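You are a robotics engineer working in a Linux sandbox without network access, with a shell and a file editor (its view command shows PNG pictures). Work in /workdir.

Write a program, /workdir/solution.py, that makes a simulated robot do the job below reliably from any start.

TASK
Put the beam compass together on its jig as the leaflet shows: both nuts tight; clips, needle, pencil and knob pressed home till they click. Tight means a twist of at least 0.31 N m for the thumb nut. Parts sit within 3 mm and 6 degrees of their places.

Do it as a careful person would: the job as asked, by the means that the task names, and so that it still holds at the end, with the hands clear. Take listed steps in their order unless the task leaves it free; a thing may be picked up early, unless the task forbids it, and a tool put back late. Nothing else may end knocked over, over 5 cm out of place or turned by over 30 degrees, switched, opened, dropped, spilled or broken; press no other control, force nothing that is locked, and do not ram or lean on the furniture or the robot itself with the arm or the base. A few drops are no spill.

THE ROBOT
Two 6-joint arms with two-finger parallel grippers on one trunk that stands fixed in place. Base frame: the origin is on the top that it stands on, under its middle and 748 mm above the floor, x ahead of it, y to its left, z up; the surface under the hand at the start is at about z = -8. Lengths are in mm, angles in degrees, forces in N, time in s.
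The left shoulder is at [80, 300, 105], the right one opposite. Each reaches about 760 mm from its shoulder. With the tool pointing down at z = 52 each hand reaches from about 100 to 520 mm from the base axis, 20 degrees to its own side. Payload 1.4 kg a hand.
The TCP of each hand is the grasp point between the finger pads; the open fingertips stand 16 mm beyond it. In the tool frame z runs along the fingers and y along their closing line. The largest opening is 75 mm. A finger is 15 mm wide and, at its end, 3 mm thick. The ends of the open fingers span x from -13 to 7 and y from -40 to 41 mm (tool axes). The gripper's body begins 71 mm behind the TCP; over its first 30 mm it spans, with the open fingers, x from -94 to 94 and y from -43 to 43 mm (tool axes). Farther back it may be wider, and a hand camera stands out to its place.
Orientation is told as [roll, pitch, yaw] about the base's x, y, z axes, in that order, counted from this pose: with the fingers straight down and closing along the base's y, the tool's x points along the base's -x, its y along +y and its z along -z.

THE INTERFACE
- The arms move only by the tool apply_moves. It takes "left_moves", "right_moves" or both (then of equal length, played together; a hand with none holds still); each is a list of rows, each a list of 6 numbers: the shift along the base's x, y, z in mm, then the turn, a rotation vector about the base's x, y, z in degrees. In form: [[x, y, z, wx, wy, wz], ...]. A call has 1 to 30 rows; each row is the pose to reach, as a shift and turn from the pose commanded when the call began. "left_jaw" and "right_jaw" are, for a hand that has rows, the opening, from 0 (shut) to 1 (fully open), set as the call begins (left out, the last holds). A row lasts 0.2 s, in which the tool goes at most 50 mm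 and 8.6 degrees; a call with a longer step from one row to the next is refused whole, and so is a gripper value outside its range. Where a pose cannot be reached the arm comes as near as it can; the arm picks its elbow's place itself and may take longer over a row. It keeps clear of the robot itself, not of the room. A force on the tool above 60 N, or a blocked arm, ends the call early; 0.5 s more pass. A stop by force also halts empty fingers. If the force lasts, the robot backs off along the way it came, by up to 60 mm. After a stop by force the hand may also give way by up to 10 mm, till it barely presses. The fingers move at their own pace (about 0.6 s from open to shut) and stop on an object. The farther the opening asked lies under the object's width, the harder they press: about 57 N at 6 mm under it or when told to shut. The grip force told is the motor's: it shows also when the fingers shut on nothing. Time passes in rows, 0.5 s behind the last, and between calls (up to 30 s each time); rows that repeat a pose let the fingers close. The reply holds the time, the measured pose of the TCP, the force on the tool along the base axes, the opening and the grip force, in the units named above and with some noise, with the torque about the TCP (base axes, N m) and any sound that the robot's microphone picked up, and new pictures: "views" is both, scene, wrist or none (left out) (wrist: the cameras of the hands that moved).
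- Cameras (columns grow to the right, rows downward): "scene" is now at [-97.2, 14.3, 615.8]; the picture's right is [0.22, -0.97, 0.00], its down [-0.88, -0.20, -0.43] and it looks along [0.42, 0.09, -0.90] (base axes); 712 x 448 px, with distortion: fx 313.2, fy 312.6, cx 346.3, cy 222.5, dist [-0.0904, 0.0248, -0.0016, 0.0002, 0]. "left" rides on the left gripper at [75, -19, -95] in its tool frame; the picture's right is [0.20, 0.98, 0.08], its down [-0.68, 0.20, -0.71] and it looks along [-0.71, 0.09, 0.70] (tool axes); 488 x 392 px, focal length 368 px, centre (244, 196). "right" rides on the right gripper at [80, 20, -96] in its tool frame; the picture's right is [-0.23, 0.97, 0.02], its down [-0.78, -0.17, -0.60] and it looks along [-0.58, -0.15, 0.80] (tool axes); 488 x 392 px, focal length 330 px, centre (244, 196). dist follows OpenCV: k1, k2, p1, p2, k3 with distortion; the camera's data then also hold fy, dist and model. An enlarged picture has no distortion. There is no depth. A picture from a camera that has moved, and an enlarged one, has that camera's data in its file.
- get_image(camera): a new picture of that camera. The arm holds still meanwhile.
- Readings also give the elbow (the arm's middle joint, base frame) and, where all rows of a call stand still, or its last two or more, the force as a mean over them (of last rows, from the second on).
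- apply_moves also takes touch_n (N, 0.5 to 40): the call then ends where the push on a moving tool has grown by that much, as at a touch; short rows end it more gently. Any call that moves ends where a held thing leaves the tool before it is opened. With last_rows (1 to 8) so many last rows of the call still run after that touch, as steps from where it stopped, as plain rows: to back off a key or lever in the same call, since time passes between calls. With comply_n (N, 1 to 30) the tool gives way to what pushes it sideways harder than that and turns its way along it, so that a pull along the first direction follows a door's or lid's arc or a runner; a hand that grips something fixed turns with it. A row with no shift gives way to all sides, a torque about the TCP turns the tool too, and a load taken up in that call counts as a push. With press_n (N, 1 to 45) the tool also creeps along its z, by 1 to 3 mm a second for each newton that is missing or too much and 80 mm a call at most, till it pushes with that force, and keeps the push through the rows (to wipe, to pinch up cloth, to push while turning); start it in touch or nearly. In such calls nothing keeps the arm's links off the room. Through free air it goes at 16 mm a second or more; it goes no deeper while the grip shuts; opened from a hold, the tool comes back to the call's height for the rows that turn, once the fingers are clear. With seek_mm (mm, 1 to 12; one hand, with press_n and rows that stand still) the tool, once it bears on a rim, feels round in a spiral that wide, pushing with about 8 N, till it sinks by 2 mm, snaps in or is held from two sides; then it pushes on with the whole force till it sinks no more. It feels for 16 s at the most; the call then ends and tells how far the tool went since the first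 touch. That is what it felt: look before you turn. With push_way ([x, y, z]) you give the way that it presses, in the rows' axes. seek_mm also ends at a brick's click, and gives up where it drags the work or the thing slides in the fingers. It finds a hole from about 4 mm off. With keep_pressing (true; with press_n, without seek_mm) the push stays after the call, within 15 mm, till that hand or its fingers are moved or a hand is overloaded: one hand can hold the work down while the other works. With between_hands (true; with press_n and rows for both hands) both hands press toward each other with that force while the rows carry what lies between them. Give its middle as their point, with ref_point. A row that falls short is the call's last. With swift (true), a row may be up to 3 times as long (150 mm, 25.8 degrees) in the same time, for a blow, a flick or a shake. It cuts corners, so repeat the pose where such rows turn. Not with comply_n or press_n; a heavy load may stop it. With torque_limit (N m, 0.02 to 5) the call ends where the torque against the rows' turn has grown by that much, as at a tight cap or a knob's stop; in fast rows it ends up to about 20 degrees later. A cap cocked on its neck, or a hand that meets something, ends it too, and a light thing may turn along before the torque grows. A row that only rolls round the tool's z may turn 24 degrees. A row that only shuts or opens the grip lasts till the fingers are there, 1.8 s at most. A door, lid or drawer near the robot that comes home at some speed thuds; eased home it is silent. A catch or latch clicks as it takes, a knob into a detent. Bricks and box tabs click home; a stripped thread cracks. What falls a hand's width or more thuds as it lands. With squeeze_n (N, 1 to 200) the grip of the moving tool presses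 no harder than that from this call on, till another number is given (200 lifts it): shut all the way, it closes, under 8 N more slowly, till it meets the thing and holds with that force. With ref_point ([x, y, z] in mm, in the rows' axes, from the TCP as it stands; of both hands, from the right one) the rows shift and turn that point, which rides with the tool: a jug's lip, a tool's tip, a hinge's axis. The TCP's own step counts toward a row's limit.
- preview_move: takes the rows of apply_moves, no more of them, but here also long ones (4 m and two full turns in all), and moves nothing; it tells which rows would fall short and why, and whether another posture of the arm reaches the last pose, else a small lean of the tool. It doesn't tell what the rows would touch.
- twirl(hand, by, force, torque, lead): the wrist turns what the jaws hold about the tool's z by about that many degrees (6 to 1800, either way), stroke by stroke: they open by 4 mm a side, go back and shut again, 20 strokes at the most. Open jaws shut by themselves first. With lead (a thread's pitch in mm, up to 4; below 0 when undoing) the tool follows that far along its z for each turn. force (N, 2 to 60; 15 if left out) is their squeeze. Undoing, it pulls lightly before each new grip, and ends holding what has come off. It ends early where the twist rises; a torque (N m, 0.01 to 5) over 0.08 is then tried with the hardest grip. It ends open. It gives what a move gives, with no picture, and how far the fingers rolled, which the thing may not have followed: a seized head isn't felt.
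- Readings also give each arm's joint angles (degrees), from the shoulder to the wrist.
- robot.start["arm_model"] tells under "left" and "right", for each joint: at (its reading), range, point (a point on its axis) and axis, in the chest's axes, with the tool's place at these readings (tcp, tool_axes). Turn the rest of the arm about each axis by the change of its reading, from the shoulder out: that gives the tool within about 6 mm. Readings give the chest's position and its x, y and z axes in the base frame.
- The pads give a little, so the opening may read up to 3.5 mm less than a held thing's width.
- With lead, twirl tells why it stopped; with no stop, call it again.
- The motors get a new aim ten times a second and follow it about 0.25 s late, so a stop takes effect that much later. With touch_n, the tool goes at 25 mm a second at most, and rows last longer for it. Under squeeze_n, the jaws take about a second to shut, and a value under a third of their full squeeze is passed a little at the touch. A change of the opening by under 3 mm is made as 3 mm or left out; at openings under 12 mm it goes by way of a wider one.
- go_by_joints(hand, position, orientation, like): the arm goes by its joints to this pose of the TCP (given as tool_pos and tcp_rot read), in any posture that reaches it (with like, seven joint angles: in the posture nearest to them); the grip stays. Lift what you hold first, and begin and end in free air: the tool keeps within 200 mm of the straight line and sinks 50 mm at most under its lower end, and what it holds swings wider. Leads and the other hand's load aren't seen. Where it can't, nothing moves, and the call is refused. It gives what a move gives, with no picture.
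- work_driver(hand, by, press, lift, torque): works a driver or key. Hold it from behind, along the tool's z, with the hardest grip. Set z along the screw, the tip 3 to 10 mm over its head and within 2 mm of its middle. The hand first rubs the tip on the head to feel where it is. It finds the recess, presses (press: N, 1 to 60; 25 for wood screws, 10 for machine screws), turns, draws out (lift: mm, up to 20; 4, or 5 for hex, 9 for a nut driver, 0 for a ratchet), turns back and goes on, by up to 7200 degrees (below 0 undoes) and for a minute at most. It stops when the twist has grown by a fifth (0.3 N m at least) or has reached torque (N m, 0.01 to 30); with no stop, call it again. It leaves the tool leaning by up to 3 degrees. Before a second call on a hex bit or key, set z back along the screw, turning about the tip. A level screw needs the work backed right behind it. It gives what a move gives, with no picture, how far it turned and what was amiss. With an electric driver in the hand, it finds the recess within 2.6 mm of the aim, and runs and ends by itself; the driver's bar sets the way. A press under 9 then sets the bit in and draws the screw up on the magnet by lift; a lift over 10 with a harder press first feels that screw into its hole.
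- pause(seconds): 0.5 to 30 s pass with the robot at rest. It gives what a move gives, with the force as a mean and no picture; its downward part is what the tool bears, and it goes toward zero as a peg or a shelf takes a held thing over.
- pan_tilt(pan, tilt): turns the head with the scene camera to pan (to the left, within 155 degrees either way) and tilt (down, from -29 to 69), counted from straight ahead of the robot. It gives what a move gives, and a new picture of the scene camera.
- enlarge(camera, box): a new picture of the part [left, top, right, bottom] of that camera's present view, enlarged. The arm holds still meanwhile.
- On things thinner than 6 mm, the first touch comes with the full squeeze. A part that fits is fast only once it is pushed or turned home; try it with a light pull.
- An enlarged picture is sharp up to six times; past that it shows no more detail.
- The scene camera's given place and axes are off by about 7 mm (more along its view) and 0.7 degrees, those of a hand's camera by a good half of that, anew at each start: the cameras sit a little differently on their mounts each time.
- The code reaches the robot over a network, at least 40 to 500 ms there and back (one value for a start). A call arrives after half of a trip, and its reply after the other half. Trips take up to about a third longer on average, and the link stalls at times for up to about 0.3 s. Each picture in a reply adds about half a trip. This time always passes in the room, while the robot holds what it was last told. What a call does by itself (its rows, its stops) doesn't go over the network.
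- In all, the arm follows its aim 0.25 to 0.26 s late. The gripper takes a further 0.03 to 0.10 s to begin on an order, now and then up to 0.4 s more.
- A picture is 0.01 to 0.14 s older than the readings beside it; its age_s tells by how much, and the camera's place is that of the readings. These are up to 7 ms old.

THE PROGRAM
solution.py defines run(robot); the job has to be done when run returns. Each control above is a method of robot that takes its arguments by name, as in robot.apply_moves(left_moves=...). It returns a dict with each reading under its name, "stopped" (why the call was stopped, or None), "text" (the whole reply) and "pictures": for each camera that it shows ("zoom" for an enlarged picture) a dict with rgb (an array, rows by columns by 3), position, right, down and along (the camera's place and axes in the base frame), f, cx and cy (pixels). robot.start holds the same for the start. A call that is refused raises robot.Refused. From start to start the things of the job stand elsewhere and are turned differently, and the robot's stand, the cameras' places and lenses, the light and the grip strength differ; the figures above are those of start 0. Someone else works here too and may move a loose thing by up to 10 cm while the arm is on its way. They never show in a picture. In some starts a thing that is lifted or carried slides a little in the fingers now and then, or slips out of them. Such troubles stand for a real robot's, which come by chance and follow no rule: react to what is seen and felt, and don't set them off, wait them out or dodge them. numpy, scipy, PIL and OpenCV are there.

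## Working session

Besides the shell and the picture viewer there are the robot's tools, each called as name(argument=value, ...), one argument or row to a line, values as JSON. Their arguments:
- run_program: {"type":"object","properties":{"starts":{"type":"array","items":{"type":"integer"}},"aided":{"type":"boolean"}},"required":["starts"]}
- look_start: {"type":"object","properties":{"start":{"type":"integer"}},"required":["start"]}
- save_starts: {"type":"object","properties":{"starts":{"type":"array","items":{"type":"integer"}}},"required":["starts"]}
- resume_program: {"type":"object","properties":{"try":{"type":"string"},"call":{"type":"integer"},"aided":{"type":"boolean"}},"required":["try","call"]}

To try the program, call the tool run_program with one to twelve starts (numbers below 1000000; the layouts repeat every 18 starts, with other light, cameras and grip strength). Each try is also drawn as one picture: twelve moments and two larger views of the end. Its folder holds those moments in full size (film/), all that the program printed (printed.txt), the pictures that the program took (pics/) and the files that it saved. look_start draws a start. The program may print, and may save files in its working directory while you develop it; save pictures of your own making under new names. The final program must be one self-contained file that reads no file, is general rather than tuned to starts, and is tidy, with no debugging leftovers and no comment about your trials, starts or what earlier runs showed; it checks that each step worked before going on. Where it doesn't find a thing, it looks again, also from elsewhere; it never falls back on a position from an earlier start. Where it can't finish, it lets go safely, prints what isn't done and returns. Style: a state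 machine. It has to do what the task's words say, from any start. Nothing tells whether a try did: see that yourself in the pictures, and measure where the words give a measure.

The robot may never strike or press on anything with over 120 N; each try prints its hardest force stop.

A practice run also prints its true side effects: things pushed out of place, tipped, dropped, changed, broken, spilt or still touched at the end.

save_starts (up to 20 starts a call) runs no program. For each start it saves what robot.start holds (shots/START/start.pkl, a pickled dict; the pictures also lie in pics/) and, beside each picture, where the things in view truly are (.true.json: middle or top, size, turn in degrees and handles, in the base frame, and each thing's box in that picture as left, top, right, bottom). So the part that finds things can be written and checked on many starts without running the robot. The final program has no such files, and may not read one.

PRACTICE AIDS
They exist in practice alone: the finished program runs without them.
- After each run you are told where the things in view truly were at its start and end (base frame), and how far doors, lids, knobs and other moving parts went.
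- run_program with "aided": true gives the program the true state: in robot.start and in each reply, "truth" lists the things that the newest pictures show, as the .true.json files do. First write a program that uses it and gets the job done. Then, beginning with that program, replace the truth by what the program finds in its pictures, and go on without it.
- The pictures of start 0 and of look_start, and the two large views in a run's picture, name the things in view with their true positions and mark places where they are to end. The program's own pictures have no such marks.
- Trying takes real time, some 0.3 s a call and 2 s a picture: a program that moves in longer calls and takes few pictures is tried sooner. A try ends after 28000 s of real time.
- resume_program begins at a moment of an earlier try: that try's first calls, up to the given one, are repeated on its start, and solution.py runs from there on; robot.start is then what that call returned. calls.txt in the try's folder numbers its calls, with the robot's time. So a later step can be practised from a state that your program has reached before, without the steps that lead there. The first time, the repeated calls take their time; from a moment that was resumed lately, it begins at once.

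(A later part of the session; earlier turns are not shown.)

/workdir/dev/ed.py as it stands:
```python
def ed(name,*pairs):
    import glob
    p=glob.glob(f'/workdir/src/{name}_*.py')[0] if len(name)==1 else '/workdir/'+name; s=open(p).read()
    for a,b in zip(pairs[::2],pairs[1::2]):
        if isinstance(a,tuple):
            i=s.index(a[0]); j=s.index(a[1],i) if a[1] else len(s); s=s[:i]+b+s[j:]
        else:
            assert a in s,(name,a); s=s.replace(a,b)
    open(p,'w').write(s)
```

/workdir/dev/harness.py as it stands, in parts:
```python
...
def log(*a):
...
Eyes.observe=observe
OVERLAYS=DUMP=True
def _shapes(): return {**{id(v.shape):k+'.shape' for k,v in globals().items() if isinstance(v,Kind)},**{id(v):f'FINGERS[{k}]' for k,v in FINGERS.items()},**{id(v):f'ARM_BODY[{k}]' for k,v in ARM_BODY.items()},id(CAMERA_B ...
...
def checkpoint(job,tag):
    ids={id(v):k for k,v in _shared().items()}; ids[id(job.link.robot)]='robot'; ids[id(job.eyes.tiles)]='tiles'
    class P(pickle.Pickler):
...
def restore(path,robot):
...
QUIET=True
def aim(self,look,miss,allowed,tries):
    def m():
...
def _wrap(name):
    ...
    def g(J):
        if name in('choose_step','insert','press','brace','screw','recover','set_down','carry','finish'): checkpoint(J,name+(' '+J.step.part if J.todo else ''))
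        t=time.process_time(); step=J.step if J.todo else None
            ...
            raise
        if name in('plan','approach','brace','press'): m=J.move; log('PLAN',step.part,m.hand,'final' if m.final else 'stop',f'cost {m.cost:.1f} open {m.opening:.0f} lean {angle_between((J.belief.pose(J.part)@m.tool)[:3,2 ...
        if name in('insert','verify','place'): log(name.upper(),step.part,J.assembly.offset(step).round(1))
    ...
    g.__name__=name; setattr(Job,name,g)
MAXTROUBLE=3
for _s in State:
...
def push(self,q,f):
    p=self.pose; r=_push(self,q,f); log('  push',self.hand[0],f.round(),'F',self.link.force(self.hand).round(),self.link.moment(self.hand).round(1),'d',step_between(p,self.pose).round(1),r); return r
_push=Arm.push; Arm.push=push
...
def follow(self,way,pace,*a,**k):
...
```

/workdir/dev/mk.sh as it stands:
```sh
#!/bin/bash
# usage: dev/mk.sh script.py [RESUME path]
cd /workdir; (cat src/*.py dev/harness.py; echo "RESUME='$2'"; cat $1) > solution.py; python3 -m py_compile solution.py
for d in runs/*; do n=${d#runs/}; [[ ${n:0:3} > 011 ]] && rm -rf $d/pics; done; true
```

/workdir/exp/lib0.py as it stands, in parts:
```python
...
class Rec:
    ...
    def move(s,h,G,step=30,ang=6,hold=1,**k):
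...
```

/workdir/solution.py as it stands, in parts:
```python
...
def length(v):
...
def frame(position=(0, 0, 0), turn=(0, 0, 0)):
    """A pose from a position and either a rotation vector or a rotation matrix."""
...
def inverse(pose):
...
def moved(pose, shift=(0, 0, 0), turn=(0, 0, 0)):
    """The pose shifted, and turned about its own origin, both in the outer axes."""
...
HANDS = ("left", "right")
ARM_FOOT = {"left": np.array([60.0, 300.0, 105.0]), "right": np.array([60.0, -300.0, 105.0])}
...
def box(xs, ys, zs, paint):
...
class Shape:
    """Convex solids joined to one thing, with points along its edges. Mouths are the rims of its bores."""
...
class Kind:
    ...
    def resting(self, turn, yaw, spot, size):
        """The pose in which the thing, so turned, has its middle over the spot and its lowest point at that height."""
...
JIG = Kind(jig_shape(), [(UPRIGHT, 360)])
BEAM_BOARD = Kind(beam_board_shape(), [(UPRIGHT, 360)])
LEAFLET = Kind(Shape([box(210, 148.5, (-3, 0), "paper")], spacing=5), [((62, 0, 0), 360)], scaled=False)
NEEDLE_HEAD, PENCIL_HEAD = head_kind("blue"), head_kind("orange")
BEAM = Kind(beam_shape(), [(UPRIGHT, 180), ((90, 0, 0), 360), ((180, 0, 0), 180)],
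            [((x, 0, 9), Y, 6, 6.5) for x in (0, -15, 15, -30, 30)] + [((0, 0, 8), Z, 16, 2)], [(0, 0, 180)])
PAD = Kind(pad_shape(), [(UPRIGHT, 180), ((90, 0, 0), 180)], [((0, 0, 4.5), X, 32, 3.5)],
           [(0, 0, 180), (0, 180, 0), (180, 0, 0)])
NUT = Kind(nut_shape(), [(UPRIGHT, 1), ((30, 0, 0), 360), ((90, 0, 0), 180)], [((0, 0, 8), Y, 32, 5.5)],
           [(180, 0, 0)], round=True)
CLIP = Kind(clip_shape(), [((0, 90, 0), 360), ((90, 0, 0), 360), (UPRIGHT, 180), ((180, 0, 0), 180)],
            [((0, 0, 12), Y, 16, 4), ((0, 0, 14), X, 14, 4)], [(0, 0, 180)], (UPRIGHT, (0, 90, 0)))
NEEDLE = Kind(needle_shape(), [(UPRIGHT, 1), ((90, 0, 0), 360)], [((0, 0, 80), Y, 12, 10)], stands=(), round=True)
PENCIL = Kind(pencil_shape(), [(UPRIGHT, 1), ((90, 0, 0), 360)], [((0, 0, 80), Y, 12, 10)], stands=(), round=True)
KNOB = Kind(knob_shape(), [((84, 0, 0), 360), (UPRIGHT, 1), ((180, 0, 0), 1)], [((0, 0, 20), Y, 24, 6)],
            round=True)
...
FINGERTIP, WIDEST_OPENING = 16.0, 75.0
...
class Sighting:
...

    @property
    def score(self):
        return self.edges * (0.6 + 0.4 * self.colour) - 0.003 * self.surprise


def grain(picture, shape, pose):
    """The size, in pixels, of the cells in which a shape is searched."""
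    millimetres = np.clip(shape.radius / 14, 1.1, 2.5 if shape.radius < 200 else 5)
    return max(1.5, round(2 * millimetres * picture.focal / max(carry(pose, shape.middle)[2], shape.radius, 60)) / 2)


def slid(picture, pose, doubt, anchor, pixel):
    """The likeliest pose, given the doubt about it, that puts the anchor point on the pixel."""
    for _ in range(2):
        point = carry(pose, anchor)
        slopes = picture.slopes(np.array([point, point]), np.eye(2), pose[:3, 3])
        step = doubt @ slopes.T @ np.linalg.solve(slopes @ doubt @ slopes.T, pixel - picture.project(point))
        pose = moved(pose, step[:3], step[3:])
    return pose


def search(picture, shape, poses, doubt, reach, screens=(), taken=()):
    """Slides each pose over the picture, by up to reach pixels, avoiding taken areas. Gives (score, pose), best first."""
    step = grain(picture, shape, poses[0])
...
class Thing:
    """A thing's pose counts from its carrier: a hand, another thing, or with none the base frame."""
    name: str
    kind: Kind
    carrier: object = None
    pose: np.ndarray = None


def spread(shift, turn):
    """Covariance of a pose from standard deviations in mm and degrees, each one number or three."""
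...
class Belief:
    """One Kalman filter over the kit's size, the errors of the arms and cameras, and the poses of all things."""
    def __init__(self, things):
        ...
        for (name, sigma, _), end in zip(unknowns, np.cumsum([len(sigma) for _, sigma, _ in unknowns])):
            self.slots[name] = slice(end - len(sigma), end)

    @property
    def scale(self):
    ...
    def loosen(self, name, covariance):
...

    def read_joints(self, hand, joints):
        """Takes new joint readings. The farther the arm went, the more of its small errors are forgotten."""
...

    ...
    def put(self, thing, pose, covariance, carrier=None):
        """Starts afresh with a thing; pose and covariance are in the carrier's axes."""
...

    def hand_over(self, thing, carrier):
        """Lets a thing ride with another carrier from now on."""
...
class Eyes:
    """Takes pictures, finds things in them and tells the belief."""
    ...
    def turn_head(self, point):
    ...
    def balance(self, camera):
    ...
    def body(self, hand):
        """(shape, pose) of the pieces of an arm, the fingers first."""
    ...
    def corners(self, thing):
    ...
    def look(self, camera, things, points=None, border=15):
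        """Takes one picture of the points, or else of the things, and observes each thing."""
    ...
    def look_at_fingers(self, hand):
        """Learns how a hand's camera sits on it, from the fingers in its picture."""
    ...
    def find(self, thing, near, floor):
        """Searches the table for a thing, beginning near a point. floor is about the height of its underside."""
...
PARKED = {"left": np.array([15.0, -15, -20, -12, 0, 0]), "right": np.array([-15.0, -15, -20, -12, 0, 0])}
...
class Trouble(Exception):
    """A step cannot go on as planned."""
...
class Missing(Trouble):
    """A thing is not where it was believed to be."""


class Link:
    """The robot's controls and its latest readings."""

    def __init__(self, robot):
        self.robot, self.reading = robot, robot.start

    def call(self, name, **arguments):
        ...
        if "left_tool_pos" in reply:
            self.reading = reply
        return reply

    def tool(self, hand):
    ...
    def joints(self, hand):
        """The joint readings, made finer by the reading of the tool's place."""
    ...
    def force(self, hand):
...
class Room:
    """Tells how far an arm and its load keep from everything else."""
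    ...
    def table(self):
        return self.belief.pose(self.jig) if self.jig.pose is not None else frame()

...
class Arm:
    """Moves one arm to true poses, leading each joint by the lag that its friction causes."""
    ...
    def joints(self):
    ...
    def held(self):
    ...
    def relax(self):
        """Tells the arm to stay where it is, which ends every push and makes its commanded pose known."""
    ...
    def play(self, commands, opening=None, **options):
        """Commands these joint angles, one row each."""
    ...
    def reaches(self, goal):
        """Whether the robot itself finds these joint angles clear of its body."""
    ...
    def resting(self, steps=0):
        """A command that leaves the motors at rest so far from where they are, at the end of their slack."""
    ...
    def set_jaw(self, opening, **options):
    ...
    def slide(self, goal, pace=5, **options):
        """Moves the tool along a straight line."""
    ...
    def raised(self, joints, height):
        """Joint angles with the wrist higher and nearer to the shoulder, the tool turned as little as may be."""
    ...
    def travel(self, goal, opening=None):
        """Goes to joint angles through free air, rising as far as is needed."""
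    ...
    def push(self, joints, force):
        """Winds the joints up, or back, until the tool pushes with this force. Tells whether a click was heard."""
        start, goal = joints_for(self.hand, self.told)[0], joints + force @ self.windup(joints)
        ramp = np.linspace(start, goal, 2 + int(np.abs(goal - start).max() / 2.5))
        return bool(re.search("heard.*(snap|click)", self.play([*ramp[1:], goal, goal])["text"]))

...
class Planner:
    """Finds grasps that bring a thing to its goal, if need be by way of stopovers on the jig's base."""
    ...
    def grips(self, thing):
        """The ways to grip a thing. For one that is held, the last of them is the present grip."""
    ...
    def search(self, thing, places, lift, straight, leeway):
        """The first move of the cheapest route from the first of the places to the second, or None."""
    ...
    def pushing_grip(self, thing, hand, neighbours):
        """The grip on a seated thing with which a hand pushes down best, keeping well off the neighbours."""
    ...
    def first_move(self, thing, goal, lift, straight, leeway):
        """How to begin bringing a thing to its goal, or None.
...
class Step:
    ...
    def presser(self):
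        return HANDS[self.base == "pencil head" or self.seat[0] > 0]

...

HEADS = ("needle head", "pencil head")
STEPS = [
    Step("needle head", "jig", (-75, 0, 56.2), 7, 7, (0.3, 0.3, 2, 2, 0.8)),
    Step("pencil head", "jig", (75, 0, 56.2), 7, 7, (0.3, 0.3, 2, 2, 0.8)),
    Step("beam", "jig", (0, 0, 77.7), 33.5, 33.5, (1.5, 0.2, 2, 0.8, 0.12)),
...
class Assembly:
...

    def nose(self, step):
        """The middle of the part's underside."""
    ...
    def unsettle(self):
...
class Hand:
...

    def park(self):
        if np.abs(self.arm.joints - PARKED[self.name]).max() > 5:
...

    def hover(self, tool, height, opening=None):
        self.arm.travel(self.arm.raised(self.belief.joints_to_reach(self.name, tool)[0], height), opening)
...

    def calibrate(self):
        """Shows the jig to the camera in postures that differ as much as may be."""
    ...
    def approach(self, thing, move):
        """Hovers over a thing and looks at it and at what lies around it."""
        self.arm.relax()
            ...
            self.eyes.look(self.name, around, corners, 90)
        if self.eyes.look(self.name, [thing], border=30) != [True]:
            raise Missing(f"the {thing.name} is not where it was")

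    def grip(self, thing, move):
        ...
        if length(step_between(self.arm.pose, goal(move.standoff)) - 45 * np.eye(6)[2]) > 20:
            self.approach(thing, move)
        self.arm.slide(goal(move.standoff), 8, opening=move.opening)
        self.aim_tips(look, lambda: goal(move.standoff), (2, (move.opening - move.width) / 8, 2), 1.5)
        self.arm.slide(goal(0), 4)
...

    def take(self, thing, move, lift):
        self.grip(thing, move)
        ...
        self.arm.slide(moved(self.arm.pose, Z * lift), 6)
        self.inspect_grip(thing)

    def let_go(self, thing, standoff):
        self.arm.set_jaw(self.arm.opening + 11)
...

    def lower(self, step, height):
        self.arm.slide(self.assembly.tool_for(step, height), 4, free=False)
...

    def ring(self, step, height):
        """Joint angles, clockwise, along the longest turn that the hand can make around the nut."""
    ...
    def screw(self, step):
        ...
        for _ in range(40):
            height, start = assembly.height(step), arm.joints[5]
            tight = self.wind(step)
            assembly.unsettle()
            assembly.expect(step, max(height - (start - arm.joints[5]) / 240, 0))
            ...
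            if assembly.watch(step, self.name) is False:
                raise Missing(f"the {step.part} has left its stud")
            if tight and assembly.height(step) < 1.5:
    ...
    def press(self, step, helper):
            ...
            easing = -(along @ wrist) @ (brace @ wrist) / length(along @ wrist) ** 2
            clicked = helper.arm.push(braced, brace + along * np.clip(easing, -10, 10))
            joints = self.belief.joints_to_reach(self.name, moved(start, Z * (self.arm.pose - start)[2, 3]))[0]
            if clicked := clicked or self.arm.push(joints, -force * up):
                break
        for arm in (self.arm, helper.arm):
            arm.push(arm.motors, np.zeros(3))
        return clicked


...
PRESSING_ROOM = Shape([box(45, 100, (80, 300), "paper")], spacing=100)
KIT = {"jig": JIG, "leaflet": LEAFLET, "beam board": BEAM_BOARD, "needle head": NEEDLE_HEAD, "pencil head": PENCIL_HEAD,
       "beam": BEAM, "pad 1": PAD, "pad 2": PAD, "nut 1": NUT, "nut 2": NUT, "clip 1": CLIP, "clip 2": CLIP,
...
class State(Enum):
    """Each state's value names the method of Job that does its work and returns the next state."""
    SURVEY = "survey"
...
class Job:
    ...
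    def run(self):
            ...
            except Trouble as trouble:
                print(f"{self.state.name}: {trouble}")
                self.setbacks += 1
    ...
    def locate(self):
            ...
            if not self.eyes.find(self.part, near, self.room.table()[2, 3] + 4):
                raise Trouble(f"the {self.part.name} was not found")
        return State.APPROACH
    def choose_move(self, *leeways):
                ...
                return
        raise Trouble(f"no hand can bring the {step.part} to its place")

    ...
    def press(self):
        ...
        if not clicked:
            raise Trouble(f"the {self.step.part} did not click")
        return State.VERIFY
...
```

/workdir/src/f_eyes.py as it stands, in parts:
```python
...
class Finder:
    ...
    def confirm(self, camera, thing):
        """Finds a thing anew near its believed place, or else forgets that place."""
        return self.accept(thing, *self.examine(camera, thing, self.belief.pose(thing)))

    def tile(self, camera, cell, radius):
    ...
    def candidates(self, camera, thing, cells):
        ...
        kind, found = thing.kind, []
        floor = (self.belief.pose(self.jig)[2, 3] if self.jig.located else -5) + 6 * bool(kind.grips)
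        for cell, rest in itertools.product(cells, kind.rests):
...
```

```bash
cd /workdir && cat > src/k_job.py <<'E'


# --------------------------------------------------------------------------- the state machine

MOST_SETBACKS = 10
PRESSING_ROOM = Shape([box(45, 100, (80, 300), "paper")], spacing=100)
KIT = {"jig": JIG, "leaflet": LEAFLET, "beam board": BEAM_BOARD, "needle head": NEEDLE_HEAD, "pencil head": PENCIL_HEAD,
       "pad 1": PAD, "pad 2": PAD, "nut 1": NUT, "nut 2": NUT, "pencil": PENCIL, "needle": NEEDLE,
       "clip 1": CLIP, "clip 2": CLIP, "knob": KNOB, "beam": BEAM}
BOARD_SEATS = {BEAM: [(48, 0, 17.3)], **dict.fromkeys((NEEDLE, PENCIL), [(-47.3, -117.1, 12), (3.2, -117.1, 12)])}


class State(Enum):
    """Each state's value names the method of Job that does its work and returns the next state."""
    CLEAR_VIEW = "clear_view"
    CHOOSE_STEP = "choose_step"
    SURVEY = "survey"
    CALIBRATE = "calibrate"
    LOCATE = "locate"
    APPROACH = "approach"
    PLAN = "plan"
    TAKE = "take"
    CARRY = "carry"
    SET_DOWN = "set_down"
    PUT_BACK = "put_back"
    INSERT = "insert"
    PLACE = "place"
    SCREW = "screw"
    BRACE = "brace"
    PRESS = "press"
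    VERIFY = "verify"
    RECOVER = "recover"
    INSPECT = "inspect"
    REPORT = "report"
    DONE = None


class Job:
    def __init__(self, robot):
        self.link = Link(robot)
        self.things = {name: Thing(name, kind) for name, kind in KIT.items()}
        self.jig = self.things["jig"]
        self.belief = Belief(list(self.things.values()))
        self.eyes = Eyes(self.link, self.belief)
        self.finder = Finder(self.eyes, self.jig)
        self.room = Room(self.belief, self.eyes, self.jig)
        self.assembly = Assembly(self.things, self.belief, self.eyes)
        self.hands = {name: Hand(Arm(name, self.link, self.belief, self.room), self.eyes, self.assembly)
                      for name in HANDS}
        self.planner = Planner(self.belief, self.room, self.reachable)
        self.state, self.todo, self.uncalibrated = State.CLEAR_VIEW, list(STEPS), list(HANDS)
        self.move = self.origin = None
        self.setbacks, self.refuted, self.second_chance = [], [], False

    @property
    def step(self):
        return (self.todo or STEPS[-1:])[0]

    @property
    def part(self):
        return self.things[self.step.part]

    @property
    def hand(self):
        return self.hands[self.move.hand]

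    def other(self, hand):
        return self.hands[HANDS[hand.name == "left"]]

    def run(self):
        while self.state is not State.DONE:
            try:
                self.state = getattr(self, self.state.value)()
            except Trouble as trouble:
                print(f"{self.state.name}: {trouble}")
                self.setbacks.append(trouble)
                self.state = State.RECOVER if len(self.setbacks) <= MOST_SETBACKS + 3 else State.REPORT

    def park_hands(self):
        for hand in self.hands.values():
            hand.park()

    def reachable(self, hand, joints):
        self.other(self.hands[hand]).park()
        return self.hands[hand].arm.reaches(joints)

    def seek(self, thing, camera="scene", cells=None, likely=()):
        """Searches for a thing: on its seats on the beam board, then outward from where it was last known."""
        board = self.things["beam board"]
        seats = BOARD_SEATS.get(thing.kind, []) if board.located else []
        likely = [*likely, *(self.belief.pose(board) @ frame(np.array(seat) * self.belief.scale, Z * 90) for seat in seats)]
        return self.finder.find(camera, thing, cells or cells_near(thing.hint), likely, self.refuted)

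    def seek_by_hand(self, thing, likely=()):
        """Searches with the hands' cameras, which see behind what stands in the scene camera's way."""
        for cell in [thing.hint * (1, 1, 0), *cells_near(thing.hint)[:6]]:
            for hand in sorted(self.hands.values(), key=lambda each: length(ARM_FOOT[each.name] - cell)):
                self.other(hand).park()
                self.finder.tiles.clear()
                if hand.view(cell, 330) and self.seek(thing, hand.name, [cell], likely):
                    return True
        return False

    def choose_move(self, *leeways):
        step, goal = self.step, self.assembly.seat(self.step)
        for leeway in leeways:
            if move := self.planner.first_move(self.part, goal, step.lift, step.fastening == "screw", leeway):
                self.move = move
                return
        raise Trouble(f"no hand can bring the {step.part} to its place")

    def clear_view(self):
        for hand in self.hands.values():
            hand.arm.relax()
            hand.arm.follow([hand.arm.raised(hand.arm.joints, 150), PARKED[hand.name]], 30)
        return State.CHOOSE_STEP

    def choose_step(self):
        if len(self.setbacks) > MOST_SETBACKS:
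            self.park_hands()
            return State.REPORT
        if not self.jig.located:
            return State.SURVEY
        if self.uncalibrated:
            return State.CALIBRATE
        return State.LOCATE if self.todo else State.INSPECT

    def survey(self):
        """Finds the jig and everything around it."""
        self.park_hands()
        self.finder.tiles.clear()
        self.eyes.turn_head(self.jig.hint)
        self.eyes.balance("scene")
        if not (self.seek(self.jig) or self.seek_by_hand(self.jig)):
            raise Trouble("the jig was not found")
        leaflet = self.things["leaflet"]
        behind = self.belief.pose(self.jig) @ LEAFLET.resting(LEAFLET.rests[0][0], 0, 275 * Y, 1)
        self.belief.put(leaflet, behind, spread((40, 40, 3), (0.5, 0.5, 5)))
        self.eyes.look("scene", [leaflet], border=40)
        for thing in self.things.values():
            if not thing.located:
                side = -1 if thing.kind in (NEEDLE_HEAD, PENCIL_HEAD, PAD, NUT) else 1
                thing.hint = carry(self.belief.pose(self.jig), 240 * side * X)
                self.seek(thing)
        return State.CHOOSE_STEP

    def calibrate(self):
        self.park_hands()
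        self.hands[self.uncalibrated[0]].calibrate()
        self.uncalibrated.pop(0)
        return State.CHOOSE_STEP

    def locate(self):
        """Makes sure of the jig's place and the part's."""
        for thing in (self.jig, self.part):
            if thing.located and self.eyes.look("scene", [thing], border=30) == [False]:
                self.belief.lose(thing)
        if not self.jig.located:
            return State.SURVEY
        if not self.part.located:
            self.park_hands()
            self.finder.tiles.clear()
            likely = [self.assembly.seat(self.step) @ frame(Z * self.step.rest)] if self.origin is not None else []
            if not (self.seek(self.part, likely=likely) or self.seek_by_hand(self.part, likely)):
                self.refuted.clear()
                raise Trouble(f"the {self.part.name} was not found")
        return State.APPROACH

    def approach(self):
        """Takes a close look at the part, which a former try may have left on its seat."""
        self.choose_move(8, 30)
        spot = self.eyes.corners(self.part).mean(axis=0)
        self.hand.approach(self.part, self.move)
        if not self.finder.confirm(self.hand.name, self.part):
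            self.refuted.append(spot)
            raise Trouble(f"the {self.part.name} is not where it was")
        if self.assembly.entered(self.step) and self.step.fastening == "press":
            return State.VERIFY
        return State.VERIFY if self.assembly.seated(self.step) and self.step.fastening == "place" else State.PLAN

    def plan(self):
        self.choose_move(0, 2)
        return State.CARRY if self.part.carrier in HANDS else State.TAKE

    def take(self):
        self.hand.grip(self.part, self.move)
        if self.assembly.entered(self.step) and self.step.fastening == "screw":
            return State.SCREW
        self.origin, self.second_chance = self.belief.pose(self.part), True
        self.hand.lift(self.part, self.step.lift)
        return State.PLAN

    def carry(self):
        self.hand.hover(moved(self.move.target, Z * self.step.lift) @ inverse(self.part.pose), 25)
        self.hand.inspect_grip(self.part)
        return State.INSERT if self.move.final else State.SET_DOWN

    def set_down(self):
        self.hand.set_down(self.part, self.move)
        return State.CHOOSE_STEP

    def put_back(self):
        self.move.target = self.origin
        self.hand.hover(moved(self.origin, Z * self.step.lift) @ inverse(self.part.pose), 25)
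        return State.SET_DOWN

    def insert(self):
        self.link.clicked = False
        self.hand.insert(self.step)
        return State.SCREW if self.step.fastening == "screw" else State.PLACE

    def place(self):
        self.hand.lower(self.step)
        self.hand.let_go(self.part, self.move.standoff)
        return State.VERIFY

    def screw(self):
        self.hand.screw(self.step)
        return State.VERIFY

    def brace(self):
        """The far hand takes hold of the beam."""
        presser, beam = self.hands[self.step.presser], self.things["beam"]
        presser.park()
        kept_free = PRESSING_ROOM, self.assembly.seat(self.step) @ frame(Z * self.part.kind.grips[0][0][2]), 1
        self.move = self.planner.pushing_grip(beam, self.other(presser).name, [kept_free])
        self.hand.grip(beam, self.move)
        return State.PRESS

    def press(self):
        helper = self.hand
        neighbours = [(shape, pose, 1) for shape, pose in self.eyes.body(helper.name)]
        self.move = self.planner.pushing_grip(self.part, self.step.presser, neighbours)
        self.hand.grip(self.part, self.move)
        self.hand.press(self.step, helper)
        self.hand.let_go(self.part, self.move.standoff)
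        helper.let_go(self.things["beam"], 25)
        if not self.link.clicked:
            raise Trouble(f"the {self.step.part} did not click")
        return State.VERIFY

    def verify(self):
        """A pressed part is home once it has clicked; any other has to be seen on its seat."""
        step = self.step
        pressed = step.fastening == "press" and self.link.clicked
        unpressed = step.fastening == "press" and not pressed
        self.assembly.unsettle()
        self.assembly.expect(step, step.rest * unpressed)
        if self.assembly.watch(step, self.hand.name, "scene") is False and not pressed:
            raise Missing(self.part)
        if unpressed:
            return State.BRACE
        if not (pressed or self.assembly.seated(step)):
            raise Trouble(f"the {step.part} does not sit well")
        self.todo.pop(0)
        self.setbacks, self.refuted, self.planner.shunned, self.origin, self.link.clicked = [], [], [], None, False
        return State.CHOOSE_STEP

    def recover(self):
        """Frees the hands from the work, and goes on from what is still in them."""
        trouble = self.setbacks[-1]
        if self.move and len(self.setbacks) > 1:
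            self.planner.shunned.append((self.hand.name, self.hand.arm.joints))
        for hand in sorted(self.hands.values(), key=lambda each: bool(self.move) and each is not self.hand):
            hand.withdraw(self.step.lift)
        if self.part.located and self.part.carrier in HANDS:
            second_chance, self.second_chance = self.second_chance, False
            return State.PLAN if second_chance and len(self.setbacks) <= MOST_SETBACKS else State.PUT_BACK
        if isinstance(trouble, Missing) and trouble.thing is self.part:
            self.belief.lose(self.part)
        return State.CHOOSE_STEP

    def inspect(self):
        """Looks the finished compass over, with each hand's camera in turn."""
        for hand in self.hands.values():
            self.other(hand).park()
            if hand.view(self.assembly.seat(STEPS[2])[:3, 3], 300):
                self.assembly.unsettle()
                for step in STEPS:
                    self.assembly.watch(step, hand.name)
        self.park_hands()
        self.todo = [step for step in STEPS if not self.assembly.seated(step)]
        return State.REPORT

    def report(self):
        print("Not done: " + ", ".join(step.part for step in self.todo) if self.todo else "The compass is assembled.")
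        return State.DONE


def run(robot):
    Job(robot).run()
E
cat > tmp/e.py <<'E'
exec(open('/workdir/dev/ed.py').read())
ed('e','''    """A thing's pose counts from its carrier: a hand, another thing, or with none the base frame."""''',
'''    """A thing's pose counts from its carrier: a hand, another thing, or with none the base frame.

    While it has no pose, the search for it begins at the hint."""''',
'''    pose: np.ndarray = None

''','''    pose: np.ndarray = None
    hint: np.ndarray = field(default_factory=lambda: 320 * X)

''',
'''            self.slots[name] = slice(end - len(sigma), end)
''','''            self.slots[name] = slice(end - len(sigma), end)
        self.first_values, self.first_covariance = self.values.copy(), self.covariance.copy()
''',
'''    def read_joints(self''','''    def forget_errors(self, hand):
        slot = slice(self.slots[hand, "foot"].start, self.slots[hand, "camera"].stop)
        self.values[slot], self.placed = self.first_values[slot], {}
        self.covariance[slot], self.covariance[:, slot] = self.first_covariance[slot], self.first_covariance[:, slot]

    def read_joints(self''',
'''    def hand_over(self''','''    def lose(self, thing):
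        if thing.located:
            thing.hint = self.pose(thing)[:3, 3]
        thing.carrier, thing.pose, self.placed = None, None, {}

    def hand_over(self''')
ed('f','''        """Finds a thing anew near its believed place, or else forgets that place."""
        return self.accept(thing, *self.examine(camera, thing, self.belief.pose(thing)))
''','''        """Sees a thing again near its believed place, a small one on whatever face, or else forgets that place."""
        pose = self.belief.pose(thing)
        if thing.kind.shape.radius > 50 and self.eyes.look(camera, [thing], border=30) == [True]:
            return True
        self.belief.lose(thing)
        return self.accept(thing, *self.examine(camera, thing, pose))
''')
ed('g','''    """A thing is not where it was believed to be."""
''','''    """A thing is not where it was believed to be."""

    def __init__(self, thing):
        super().__init__(thing)
        self.thing = thing

    def __str__(self):
        return f"the {self.thing.name} is not where it should be"
''',
'self.robot, self.reading = robot, robot.start','self.robot, self.reading, self.clicked = robot, robot.start, False',
'''            self.reading = reply
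''','''            self.reading = reply
        self.clicked |= bool(re.search("heard.*(snap|click)", reply["text"]))
''',
''' Tells whether a click was heard."""''','"""',
'''        return bool(re.search("heard.*(snap|click)", self.play([*ramp[1:], goal, goal])["text"]))''','''        self.play([*ramp[1:], goal, goal])''',
'if self.jig.pose is not None else','if self.jig.located else')
ed('i','''    @property
    def lift(self):''','''    @property
    def rest(self):
        return self.depth - self.entry

    @property
    def lift(self):''',
'''    def nose(self''','''    def entered(self, step):
        offset = self.offset(step)
        return length(offset[:2]) < 3.5 and -5 < offset[2] < step.depth * self.belief.scale and length(offset[3:]) < 12

    def seated(self, step):
        offset = self.offset(step)
        return length(offset[:3]) < 2.5 and length(offset[3:]) < 5.5

    def nose(self''')
ed('j',('    def park(self','    def hover'),'''    @property
    def parked(self):
        return np.abs(self.arm.joints - PARKED[self.name]).max() < 5

    def park(self):
        if not self.parked:
            self.arm.travel(PARKED[self.name])

    def withdraw(self, lift):
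        """Ends every push, and lifts what the hand carries or else lets go and parks."""
        arm = self.arm
        arm.relax()
        if arm.held() and self.holds():
            arm.slide(moved(arm.pose, Z * lift), 6)
            return
        for thing in arm.held():
            self.belief.lose(thing)
        if not self.parked:
            arm.set_jaw(arm.opening + 11 * self.holds())
            arm.slide(arm.pose @ frame(-Z * 30), 6)
            self.park()

''',
('    def calibrate(self','    def aim(self'),'''    def view(self, point, distance):
        """Turns the camera to a point, if the arm can."""
        views = self.viewpoints(point, distance)
        if len(views):
            self.arm.travel(views[np.linalg.norm(views - PARKED[self.name], axis=1).argmin()], WIDEST_OPENING)
        return len(views) > 0

    def calibrate(self):
        """Shows the jig to the camera in postures that differ as much as may be."""
        arm, jig = self.arm, self.assembly.jig
        self.belief.forget_errors(self.name)
        views = np.vstack([self.viewpoints(carry(self.belief.pose(jig), 50 * Z), distance) for distance in (280, 380)])
        seen, verdicts = [arm.joints], []
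        for count in range(min(5, len(views))):
            apart = np.linalg.norm(views[:, None] - np.array(seen), axis=2).min(axis=1)
            seen.append(views[apart.argmax() if count else apart.argmin()])
            arm.travel(seen[-1], 40 if count == 0 else WIDEST_OPENING)
            if count == 0:
                self.eyes.balance(self.name)
                self.eyes.look_at_fingers(self.name)
                arm.set_jaw(WIDEST_OPENING)
            verdicts += self.eyes.look(self.name, [jig], border=40)
        if verdicts.count(False) > 1:
            raise Trouble(f"the {self.name} camera does not see the jig as it should")

''',
'''        """Hovers over a thing and looks at it and at what lies around it."""''','''        """Hovers over a thing and looks at what lies around it."""''',
'''        if self.eyes.look(self.name, [thing], border=30) != [True]:
            raise Missing(f"the {thing.name} is not where it was")
''','',
'''                raise Missing(f"the {thing.name} is not where it was")''','''                raise Missing(thing)''',
'''            self.approach(thing, move)
''','''            self.approach(thing, move)
            look()
''',
('    def take(self','        self.inspect_grip(thing)\n\n    def let_go'),'''    def lift(self, thing, height):
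        self.belief.hand_over(thing, self.name)
        self.arm.slide(moved(self.arm.pose, Z * height), 6)
''',
('    def lower(self','    def ring'),'''    def lower(self, step):
        """Lets the entered part down as far as it goes without force."""
        for _ in range(3):
            self.arm.slide(self.assembly.tool_for(step, step.rest + 1), 4, free=False)
            self.belief.loosen(self.assembly.things[step.part], spread(0.5, 0.5))
            self.assembly.watch(step, self.name)
            if self.assembly.height(step) < step.rest + 3.5:
                return
        raise Trouble(f"the {step.part} sticks on its way down")

''',
'''            height, start = assembly.height(step), arm.joints[5]
''','''            height, start = assembly.height(step), arm.joints[5]
            assembly.expect(step, height)
''',
'raise Missing(f"the {step.part} has left its stud")','raise Missing(assembly.things[step.part])',
'''            clicked = helper.arm.push(''','''            helper.arm.push(''',
'''            if clicked := clicked or self.arm.push(joints, -force * up):
''','''            self.arm.push(joints, -force * up)
            if self.link.clicked:
''','''        return clicked
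''','')
ed('dev/harness.py','id(job.eyes.tiles)','id(job.finder.tiles)','OVERLAYS=DUMP=True','OVERLAYS=True; DUMP=False',
"'set_down','carry','finish')","'set_down','carry','inspect','take')",
"        if name in('plan',","""        if name=='survey': log('SURVEY',round(J.belief.scale,3),*[f"{t.name}{carry(J.belief.pose(t),t.kind.shape.middle).round() if t.located else ' MISSING'}" for t in J.things.values()])
        if name=='inspect':
            for s in STEPS: log('FINAL',s.part,J.assembly.offset(s).round(1))
        if name in('plan',""",
"MAXTROUBLE=3","""MAXTROUBLE=8
def examine(self,c,t,p):
    r=_examine(self,c,t,p); log('  exam',c,t.name,round(r[0],2),carry(r[1],t.kind.shape.middle).round(),'up',r[1][2,:3].round(1)); return r
_examine=Finder.examine; Finder.examine=examine""",
".round(1),r); return r",".round(1),self.link.clicked); return r")
E
python3 tmp/e.py && cat > dev/full.py <<'E'
def main(robot):
    global QUIET
    Job(robot).run(); QUIET=False
E
cat > dev/res.py <<'E'
def main(robot):
    global QUIET
    J=restore(RESUME,robot); J.todo=STEPS[12-len(J.todo):]; J.run(); QUIET=False
E
dev/mk.sh dev/full.py; python3 -m pyflakes solution.py 2>/dev/null | head; df -h /workdir | tail -1
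```

```text
/dev/vda        252G  3.9G   78G   5% /
```

run_program(
  starts=[0,3,9,12],
)

```text
start 0: the program ran to its end; ended at 719 s after 542 calls; force stops 0; side effects: none; picture: runs/029_start0/film.png
truly, at the start (base frame, mm): needle head middle [433.0, 241.0, 31.0], turned 9.0 degrees; pencil head middle [418.0, 399.0, 21.0], turned -126.0 degrees; compass beam middle [354.0, -254.0, 19.0], turned 179.0 degrees; pressure pad middle [381.0, 340.0, 14.0], turned -104.0 degrees; pressure pad middle [365.0, 272.0, 14.0], turned -104.0 degrees; thumb nut middle [241.0, 392.0, 0.0], turned -175.0 degrees; end clip middle [209.0, -158.0, 9.0], turned 161.0 degrees; thumb nut middle [218.0, 304.0, 0.0], turned 68.0 degrees; end clip middle [280.0, -139.0, 9.0], turned 130.0 degrees; compass needle middle [232.0, -153.0, 62.0], turned -91.0 degrees; holder pencil middle [235.0, -220.0, 67.0], turned -2.0 degrees; wooden knob middle [407.0, -66.0, 5.0], turned 167.0 degrees; head board middle [378.0, 305.0, 1.0], turned -104.0 degrees; beam board middle [355.0, -204.0, 27.0], turned -91.0 degrees; white t-shirt middle [359.0, -505.0, 32.0], its own corners (two of the hem, then the upper outer ends) [[360.0, -443.0, -2.0], [363.0, -506.0, -2.0], [264.0, -542.0, -2.0], [438.0, -458.0, -2.0]], the middle of its top edge [354.0, -595.0, 0.0], 19% lying open; laundry tray middle [353.0, -504.0, 22.0], turned -91.0 degrees
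truly, at the end (base frame, mm): needle head middle [309.0, 137.0, 80.0], turned -93.0 degrees; compass beam middle [322.0, 58.0, 83.0], turned -91.0 degrees; thumb nut middle [241.0, 392.0, 0.0], turned -175.0 degrees; end clip middle [280.0, -140.0, 9.0], turned 128.0 degrees; compass needle middle [232.0, -153.0, 62.0], turned -91.0 degrees; wooden knob middle [407.0, -66.0, 5.0], turned 167.0 degrees; head board middle [378.0, 305.0, 1.0], turned -104.0 degrees; laundry tray middle [353.0, -504.0, 22.0], turned -91.0 degrees; beam board middle [355.0, -204.0, 27.0], turned -91.0 degrees; flag middle [415.0, 586.0, 11.0], its own corners [[385.0, 511.0, -3.0], [357.0, 608.0, -7.0], [363.0, 674.0, -7.0], [510.0, 550.0, -6.0]], 36% lying open
TAKE: the nut 1 is not where it should be
APPROACH: no hand can bring the nut 2 to its place
APPROACH: no hand can bring the nut 2 to its place
APPROACH: no hand can bring the nut 2 to its place
APPROACH: no hand can bring the nut 2 to its place
APPROACH: no hand can bring the nut 2 to its place
APPROACH: no hand can bring the nut 2 to its place
APPROACH: no hand can bring the nut 2 to its place
crashed

start 3: the program ran to its end; ended at 302 s after 256 calls; force stops 0; side effects: none; picture: runs/029_start3/film.png
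truly, at the start (base frame, mm): needle head middle [461.0, 83.0, 19.0], turned -40.0 degrees; pencil head middle [439.0, 293.0, 29.0], turned 129.0 degrees; compass beam middle [322.0, -164.0, 1.0], turned -7.0 degrees; pressure pad middle [367.0, 302.0, 14.0], turned -95.0 degrees; pressure pad middle [360.0, 227.0, 14.0], turned -95.0 degrees; thumb nut middle [312.0, 348.0, 7.0], turned -162.0 degrees; end clip middle [393.0, -231.0, 8.0], turned -156.0 degrees; thumb nut middle [427.0, 235.0, 9.0], turned 1.0 degrees; end clip middle [198.0, -269.0, -1.0], turned 166.0 degrees; compass needle middle [246.0, -219.0, 57.0], turned 10.0 degrees; holder pencil middle [251.0, -267.0, 62.0], turned -83.0 degrees; wooden knob middle [426.0, -120.0, 4.0], turned -23.0 degrees; head board middle [369.0, 264.0, 1.0], turned -95.0 degrees; beam board middle [364.0, -250.0, 24.0], turned -83.0 degrees; flag middle [479.0, 524.0, 11.0], its own corners [[442.0, 452.0, -3.0], [423.0, 552.0, -7.0], [436.0, 616.0, -7.0], [570.0, 480.0, -6.0]], 36% lying open; white t-shirt middle [321.0, -557.0, 31.0], its own corners (two of the hem, then the upper outer ends) [[328.0, -495.0, -2.0], [325.0, -558.0, -2.0], [223.0, -585.0, -3.0], [404.0, -518.0, -3.0]], the middle of its top edge [307.0, -646.0, 0.0], 19% lying open
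truly, at the end (base frame, mm): needle head middle [327.0, 88.0, 73.0], turned -90.0 degrees; pencil head middle [326.0, -58.0, 73.0], turned -90.0 degrees; compass beam middle [322.0, -164.0, 1.0], turned -7.0 degrees; end clip middle [393.0, -231.0, 8.0], turned -156.0 degrees; end clip middle [198.0, -269.0, -1.0], turned 166.0 degrees; compass needle middle [246.0, -219.0, 57.0], turned 10.0 degrees; holder pencil middle [251.0, -267.0, 62.0], turned -83.0 degrees; wooden knob middle [426.0, -120.0, 4.0], turned -23.0 degrees; beam board middle [364.0, -250.0, 24.0], turned -83.0 degrees; white t-shirt middle [321.0, -557.0, 31.0], its own corners (two of the hem, then the upper outer ends) [[328.0, -495.0, -2.0], [325.0, -558.0, -2.0], [223.0, -585.0, -3.0], [404.0, -518.0, -3.0]], the middle of its top edge [307.0, -646.0, 0.0], 19% lying open; head board middle [369.0, 264.0, 1.0], turned -95.0 degrees; laundry tray middle [315.0, -555.0, 18.0], turned -97.0 degrees
APPROACH: no hand can bring the beam to its place
APPROACH: no hand can bring the beam to its place
APPROACH: no hand can bring the beam to its place
APPROACH: no hand can bring the beam to its place
APPROACH: no hand can bring the beam to its place
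APPROACH: no hand can bring the beam to its place
APPROACH: no hand can bring the beam to its place
APPROACH: no hand can bring the beam to its place
crashed

start 9: the program ran to its end; ended at 829 s after 784 calls; force stops 0; side effects: beam board a is still touched; picture: runs/029_start9/film.png
truly, at the start (base frame, mm): needle head middle [479.0, 407.0, 21.0], turned -134.0 degrees; pencil head middle [511.0, 609.0, 30.0], turned 129.0 degrees; compass beam middle [313.0, 2.0, 19.0], turned 169.0 degrees; pressure pad middle [409.0, 629.0, 16.0], turned -103.0 degrees; pressure pad middle [393.0, 559.0, 16.0], turned -103.0 degrees; thumb nut middle [325.0, 631.0, 11.0], turned 23.0 degrees; end clip middle [323.0, 38.0, 10.0], turned 132.0 degrees; thumb nut middle [335.0, 520.0, 2.0], turned -40.0 degrees; end clip middle [396.0, 47.0, 10.0], turned 36.0 degrees; compass needle middle [236.0, 115.0, 58.0], turned -154.0 degrees; holder pencil middle [213.0, 65.0, 63.0], turned 43.0 degrees; wooden knob middle [412.0, 205.0, 7.0], turned -157.0 degrees; white t-shirt middle [294.0, -238.0, 34.0], its own corners (two of the hem, then the upper outer ends) [[307.0, -178.0, 1.0], [298.0, -240.0, 1.0], [194.0, -257.0, 1.0], [380.0, -207.0, 1.0]], the middle of its top edge [272.0, -326.0, 3.0], 19% lying open; laundry tray middle [289.0, -236.0, 25.0], turned -102.0 degrees; head board middle [407.0, 592.0, 4.0], turned -103.0 degrees; compass jig middle [344.0, 324.0, 37.0], turned -102.0 degrees
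truly, at the end (base frame, mm): needle head middle [361.0, 393.0, 74.0], turned -102.0 degrees; thumb nut middle [326.0, 633.0, 11.0], turned 23.0 degrees; thumb nut middle [335.0, 520.0, 2.0], turned -40.0 degrees; wooden knob middle [412.0, 205.0, 7.0], turned -157.0 degrees; head board middle [408.0, 595.0, 4.0], turned -103.0 degrees; compass jig middle [344.0, 324.0, 37.0], turned -102.0 degrees; compass leaflet middle [642.0, 241.0, 128.0], turned -97.0 degrees
TAKE: the left hand does not get into place
TAKE: the left hand does not get into place
TAKE: the left hand does not get into place
TAKE: the left hand does not get into place
TAKE: the left hand does not get into place
TAKE: the left hand does not get into place
TAKE: the left hand does not get into place
TAKE: the left hand does not get into place
crashed

start 12: the program ran to its end; ended at 3886 s after 2720 calls; force stops 0; side effects: the hand isn't clear of beam clip; picture: runs/029_start12/film.png
truly, at the start (base frame, mm): needle head middle [303.0, 306.0, 31.0], turned -148.0 degrees; pencil head middle [263.0, 405.0, 31.0], turned -67.0 degrees; compass beam middle [162.0, -87.0, 4.0], turned -84.0 degrees; pressure pad middle [223.0, 319.0, 16.0], turned -88.0 degrees; thumb nut middle [357.0, 418.0, 3.0], turned -115.0 degrees; end clip middle [359.0, -37.0, 3.0], turned -108.0 degrees; thumb nut middle [158.0, 327.0, 12.0], turned 177.0 degrees; end clip middle [391.0, -153.0, 12.0], turned -167.0 degrees; compass needle middle [212.0, -201.0, 59.0], turned 130.0 degrees; holder pencil middle [215.0, -142.0, 64.0], turned -163.0 degrees; wooden knob middle [377.0, -107.0, 16.0], turned 170.0 degrees; beam board middle [330.0, -170.0, 27.0], turned -82.0 degrees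; head board middle [228.0, 355.0, 5.0], turned -88.0 degrees; white t-shirt middle [342.0, -483.0, 35.0], its own corners (two of the hem, then the upper outer ends) [[339.0, -421.0, 2.0], [346.0, -484.0, 2.0], [250.0, -527.0, 2.0], [417.0, -430.0, 2.0]], the middle of its top edge [343.0, -574.0, 4.0], 19% lying open; laundry tray middle [336.0, -482.0, 23.0], turned -87.0 degrees; compass leaflet middle [569.0, 89.0, 129.0], turned -87.0 degrees
truly, at the end (base frame, mm): needle head middle [254.0, 136.0, 75.0], turned -91.0 degrees; pencil head middle [253.0, -5.0, 75.0], turned -91.0 degrees; compass beam middle [266.0, 66.0, 77.0], turned -90.0 degrees; pressure pad middle [266.0, 136.0, 88.0], turned -93.0 degrees; thumb nut middle [266.0, 135.0, 99.0], turned 156.0 degrees; end clip middle [266.0, 170.0, 81.0], turned 89.0 degrees; end clip middle [225.0, 64.0, 24.0], turned -1.0 degrees; compass needle middle [212.0, -201.0, 59.0], turned 130.0 degrees; holder pencil middle [215.0, -142.0, 64.0], turned -163.0 degrees; wooden knob middle [377.0, -107.0, 16.0], turned 170.0 degrees; compass jig middle [252.0, 65.0, 38.0], turned -90.0 degrees; beam board middle [330.0, -170.0, 27.0], turned -82.0 degrees; compass leaflet middle [569.0, 89.0, 129.0], turned -87.0 degrees
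truly, parts that move: light switch rocker turns from -7 (shut) to 7 (open) degrees: 7 at the start, 7 to 7 on the way, 7 at the end
TAKE: the clip 2 is not where it should be
TAKE: the clip 2 is not where it should be
TAKE: the clip 2 is not where it should be
INSERT: the clip 2 does not enter
INSERT: the clip 2 does not enter
TAKE: the clip 2 is not where it should be
TAKE: the clip 2 is not where it should be
TAKE: the clip 2 is not where it should be
crashed
```

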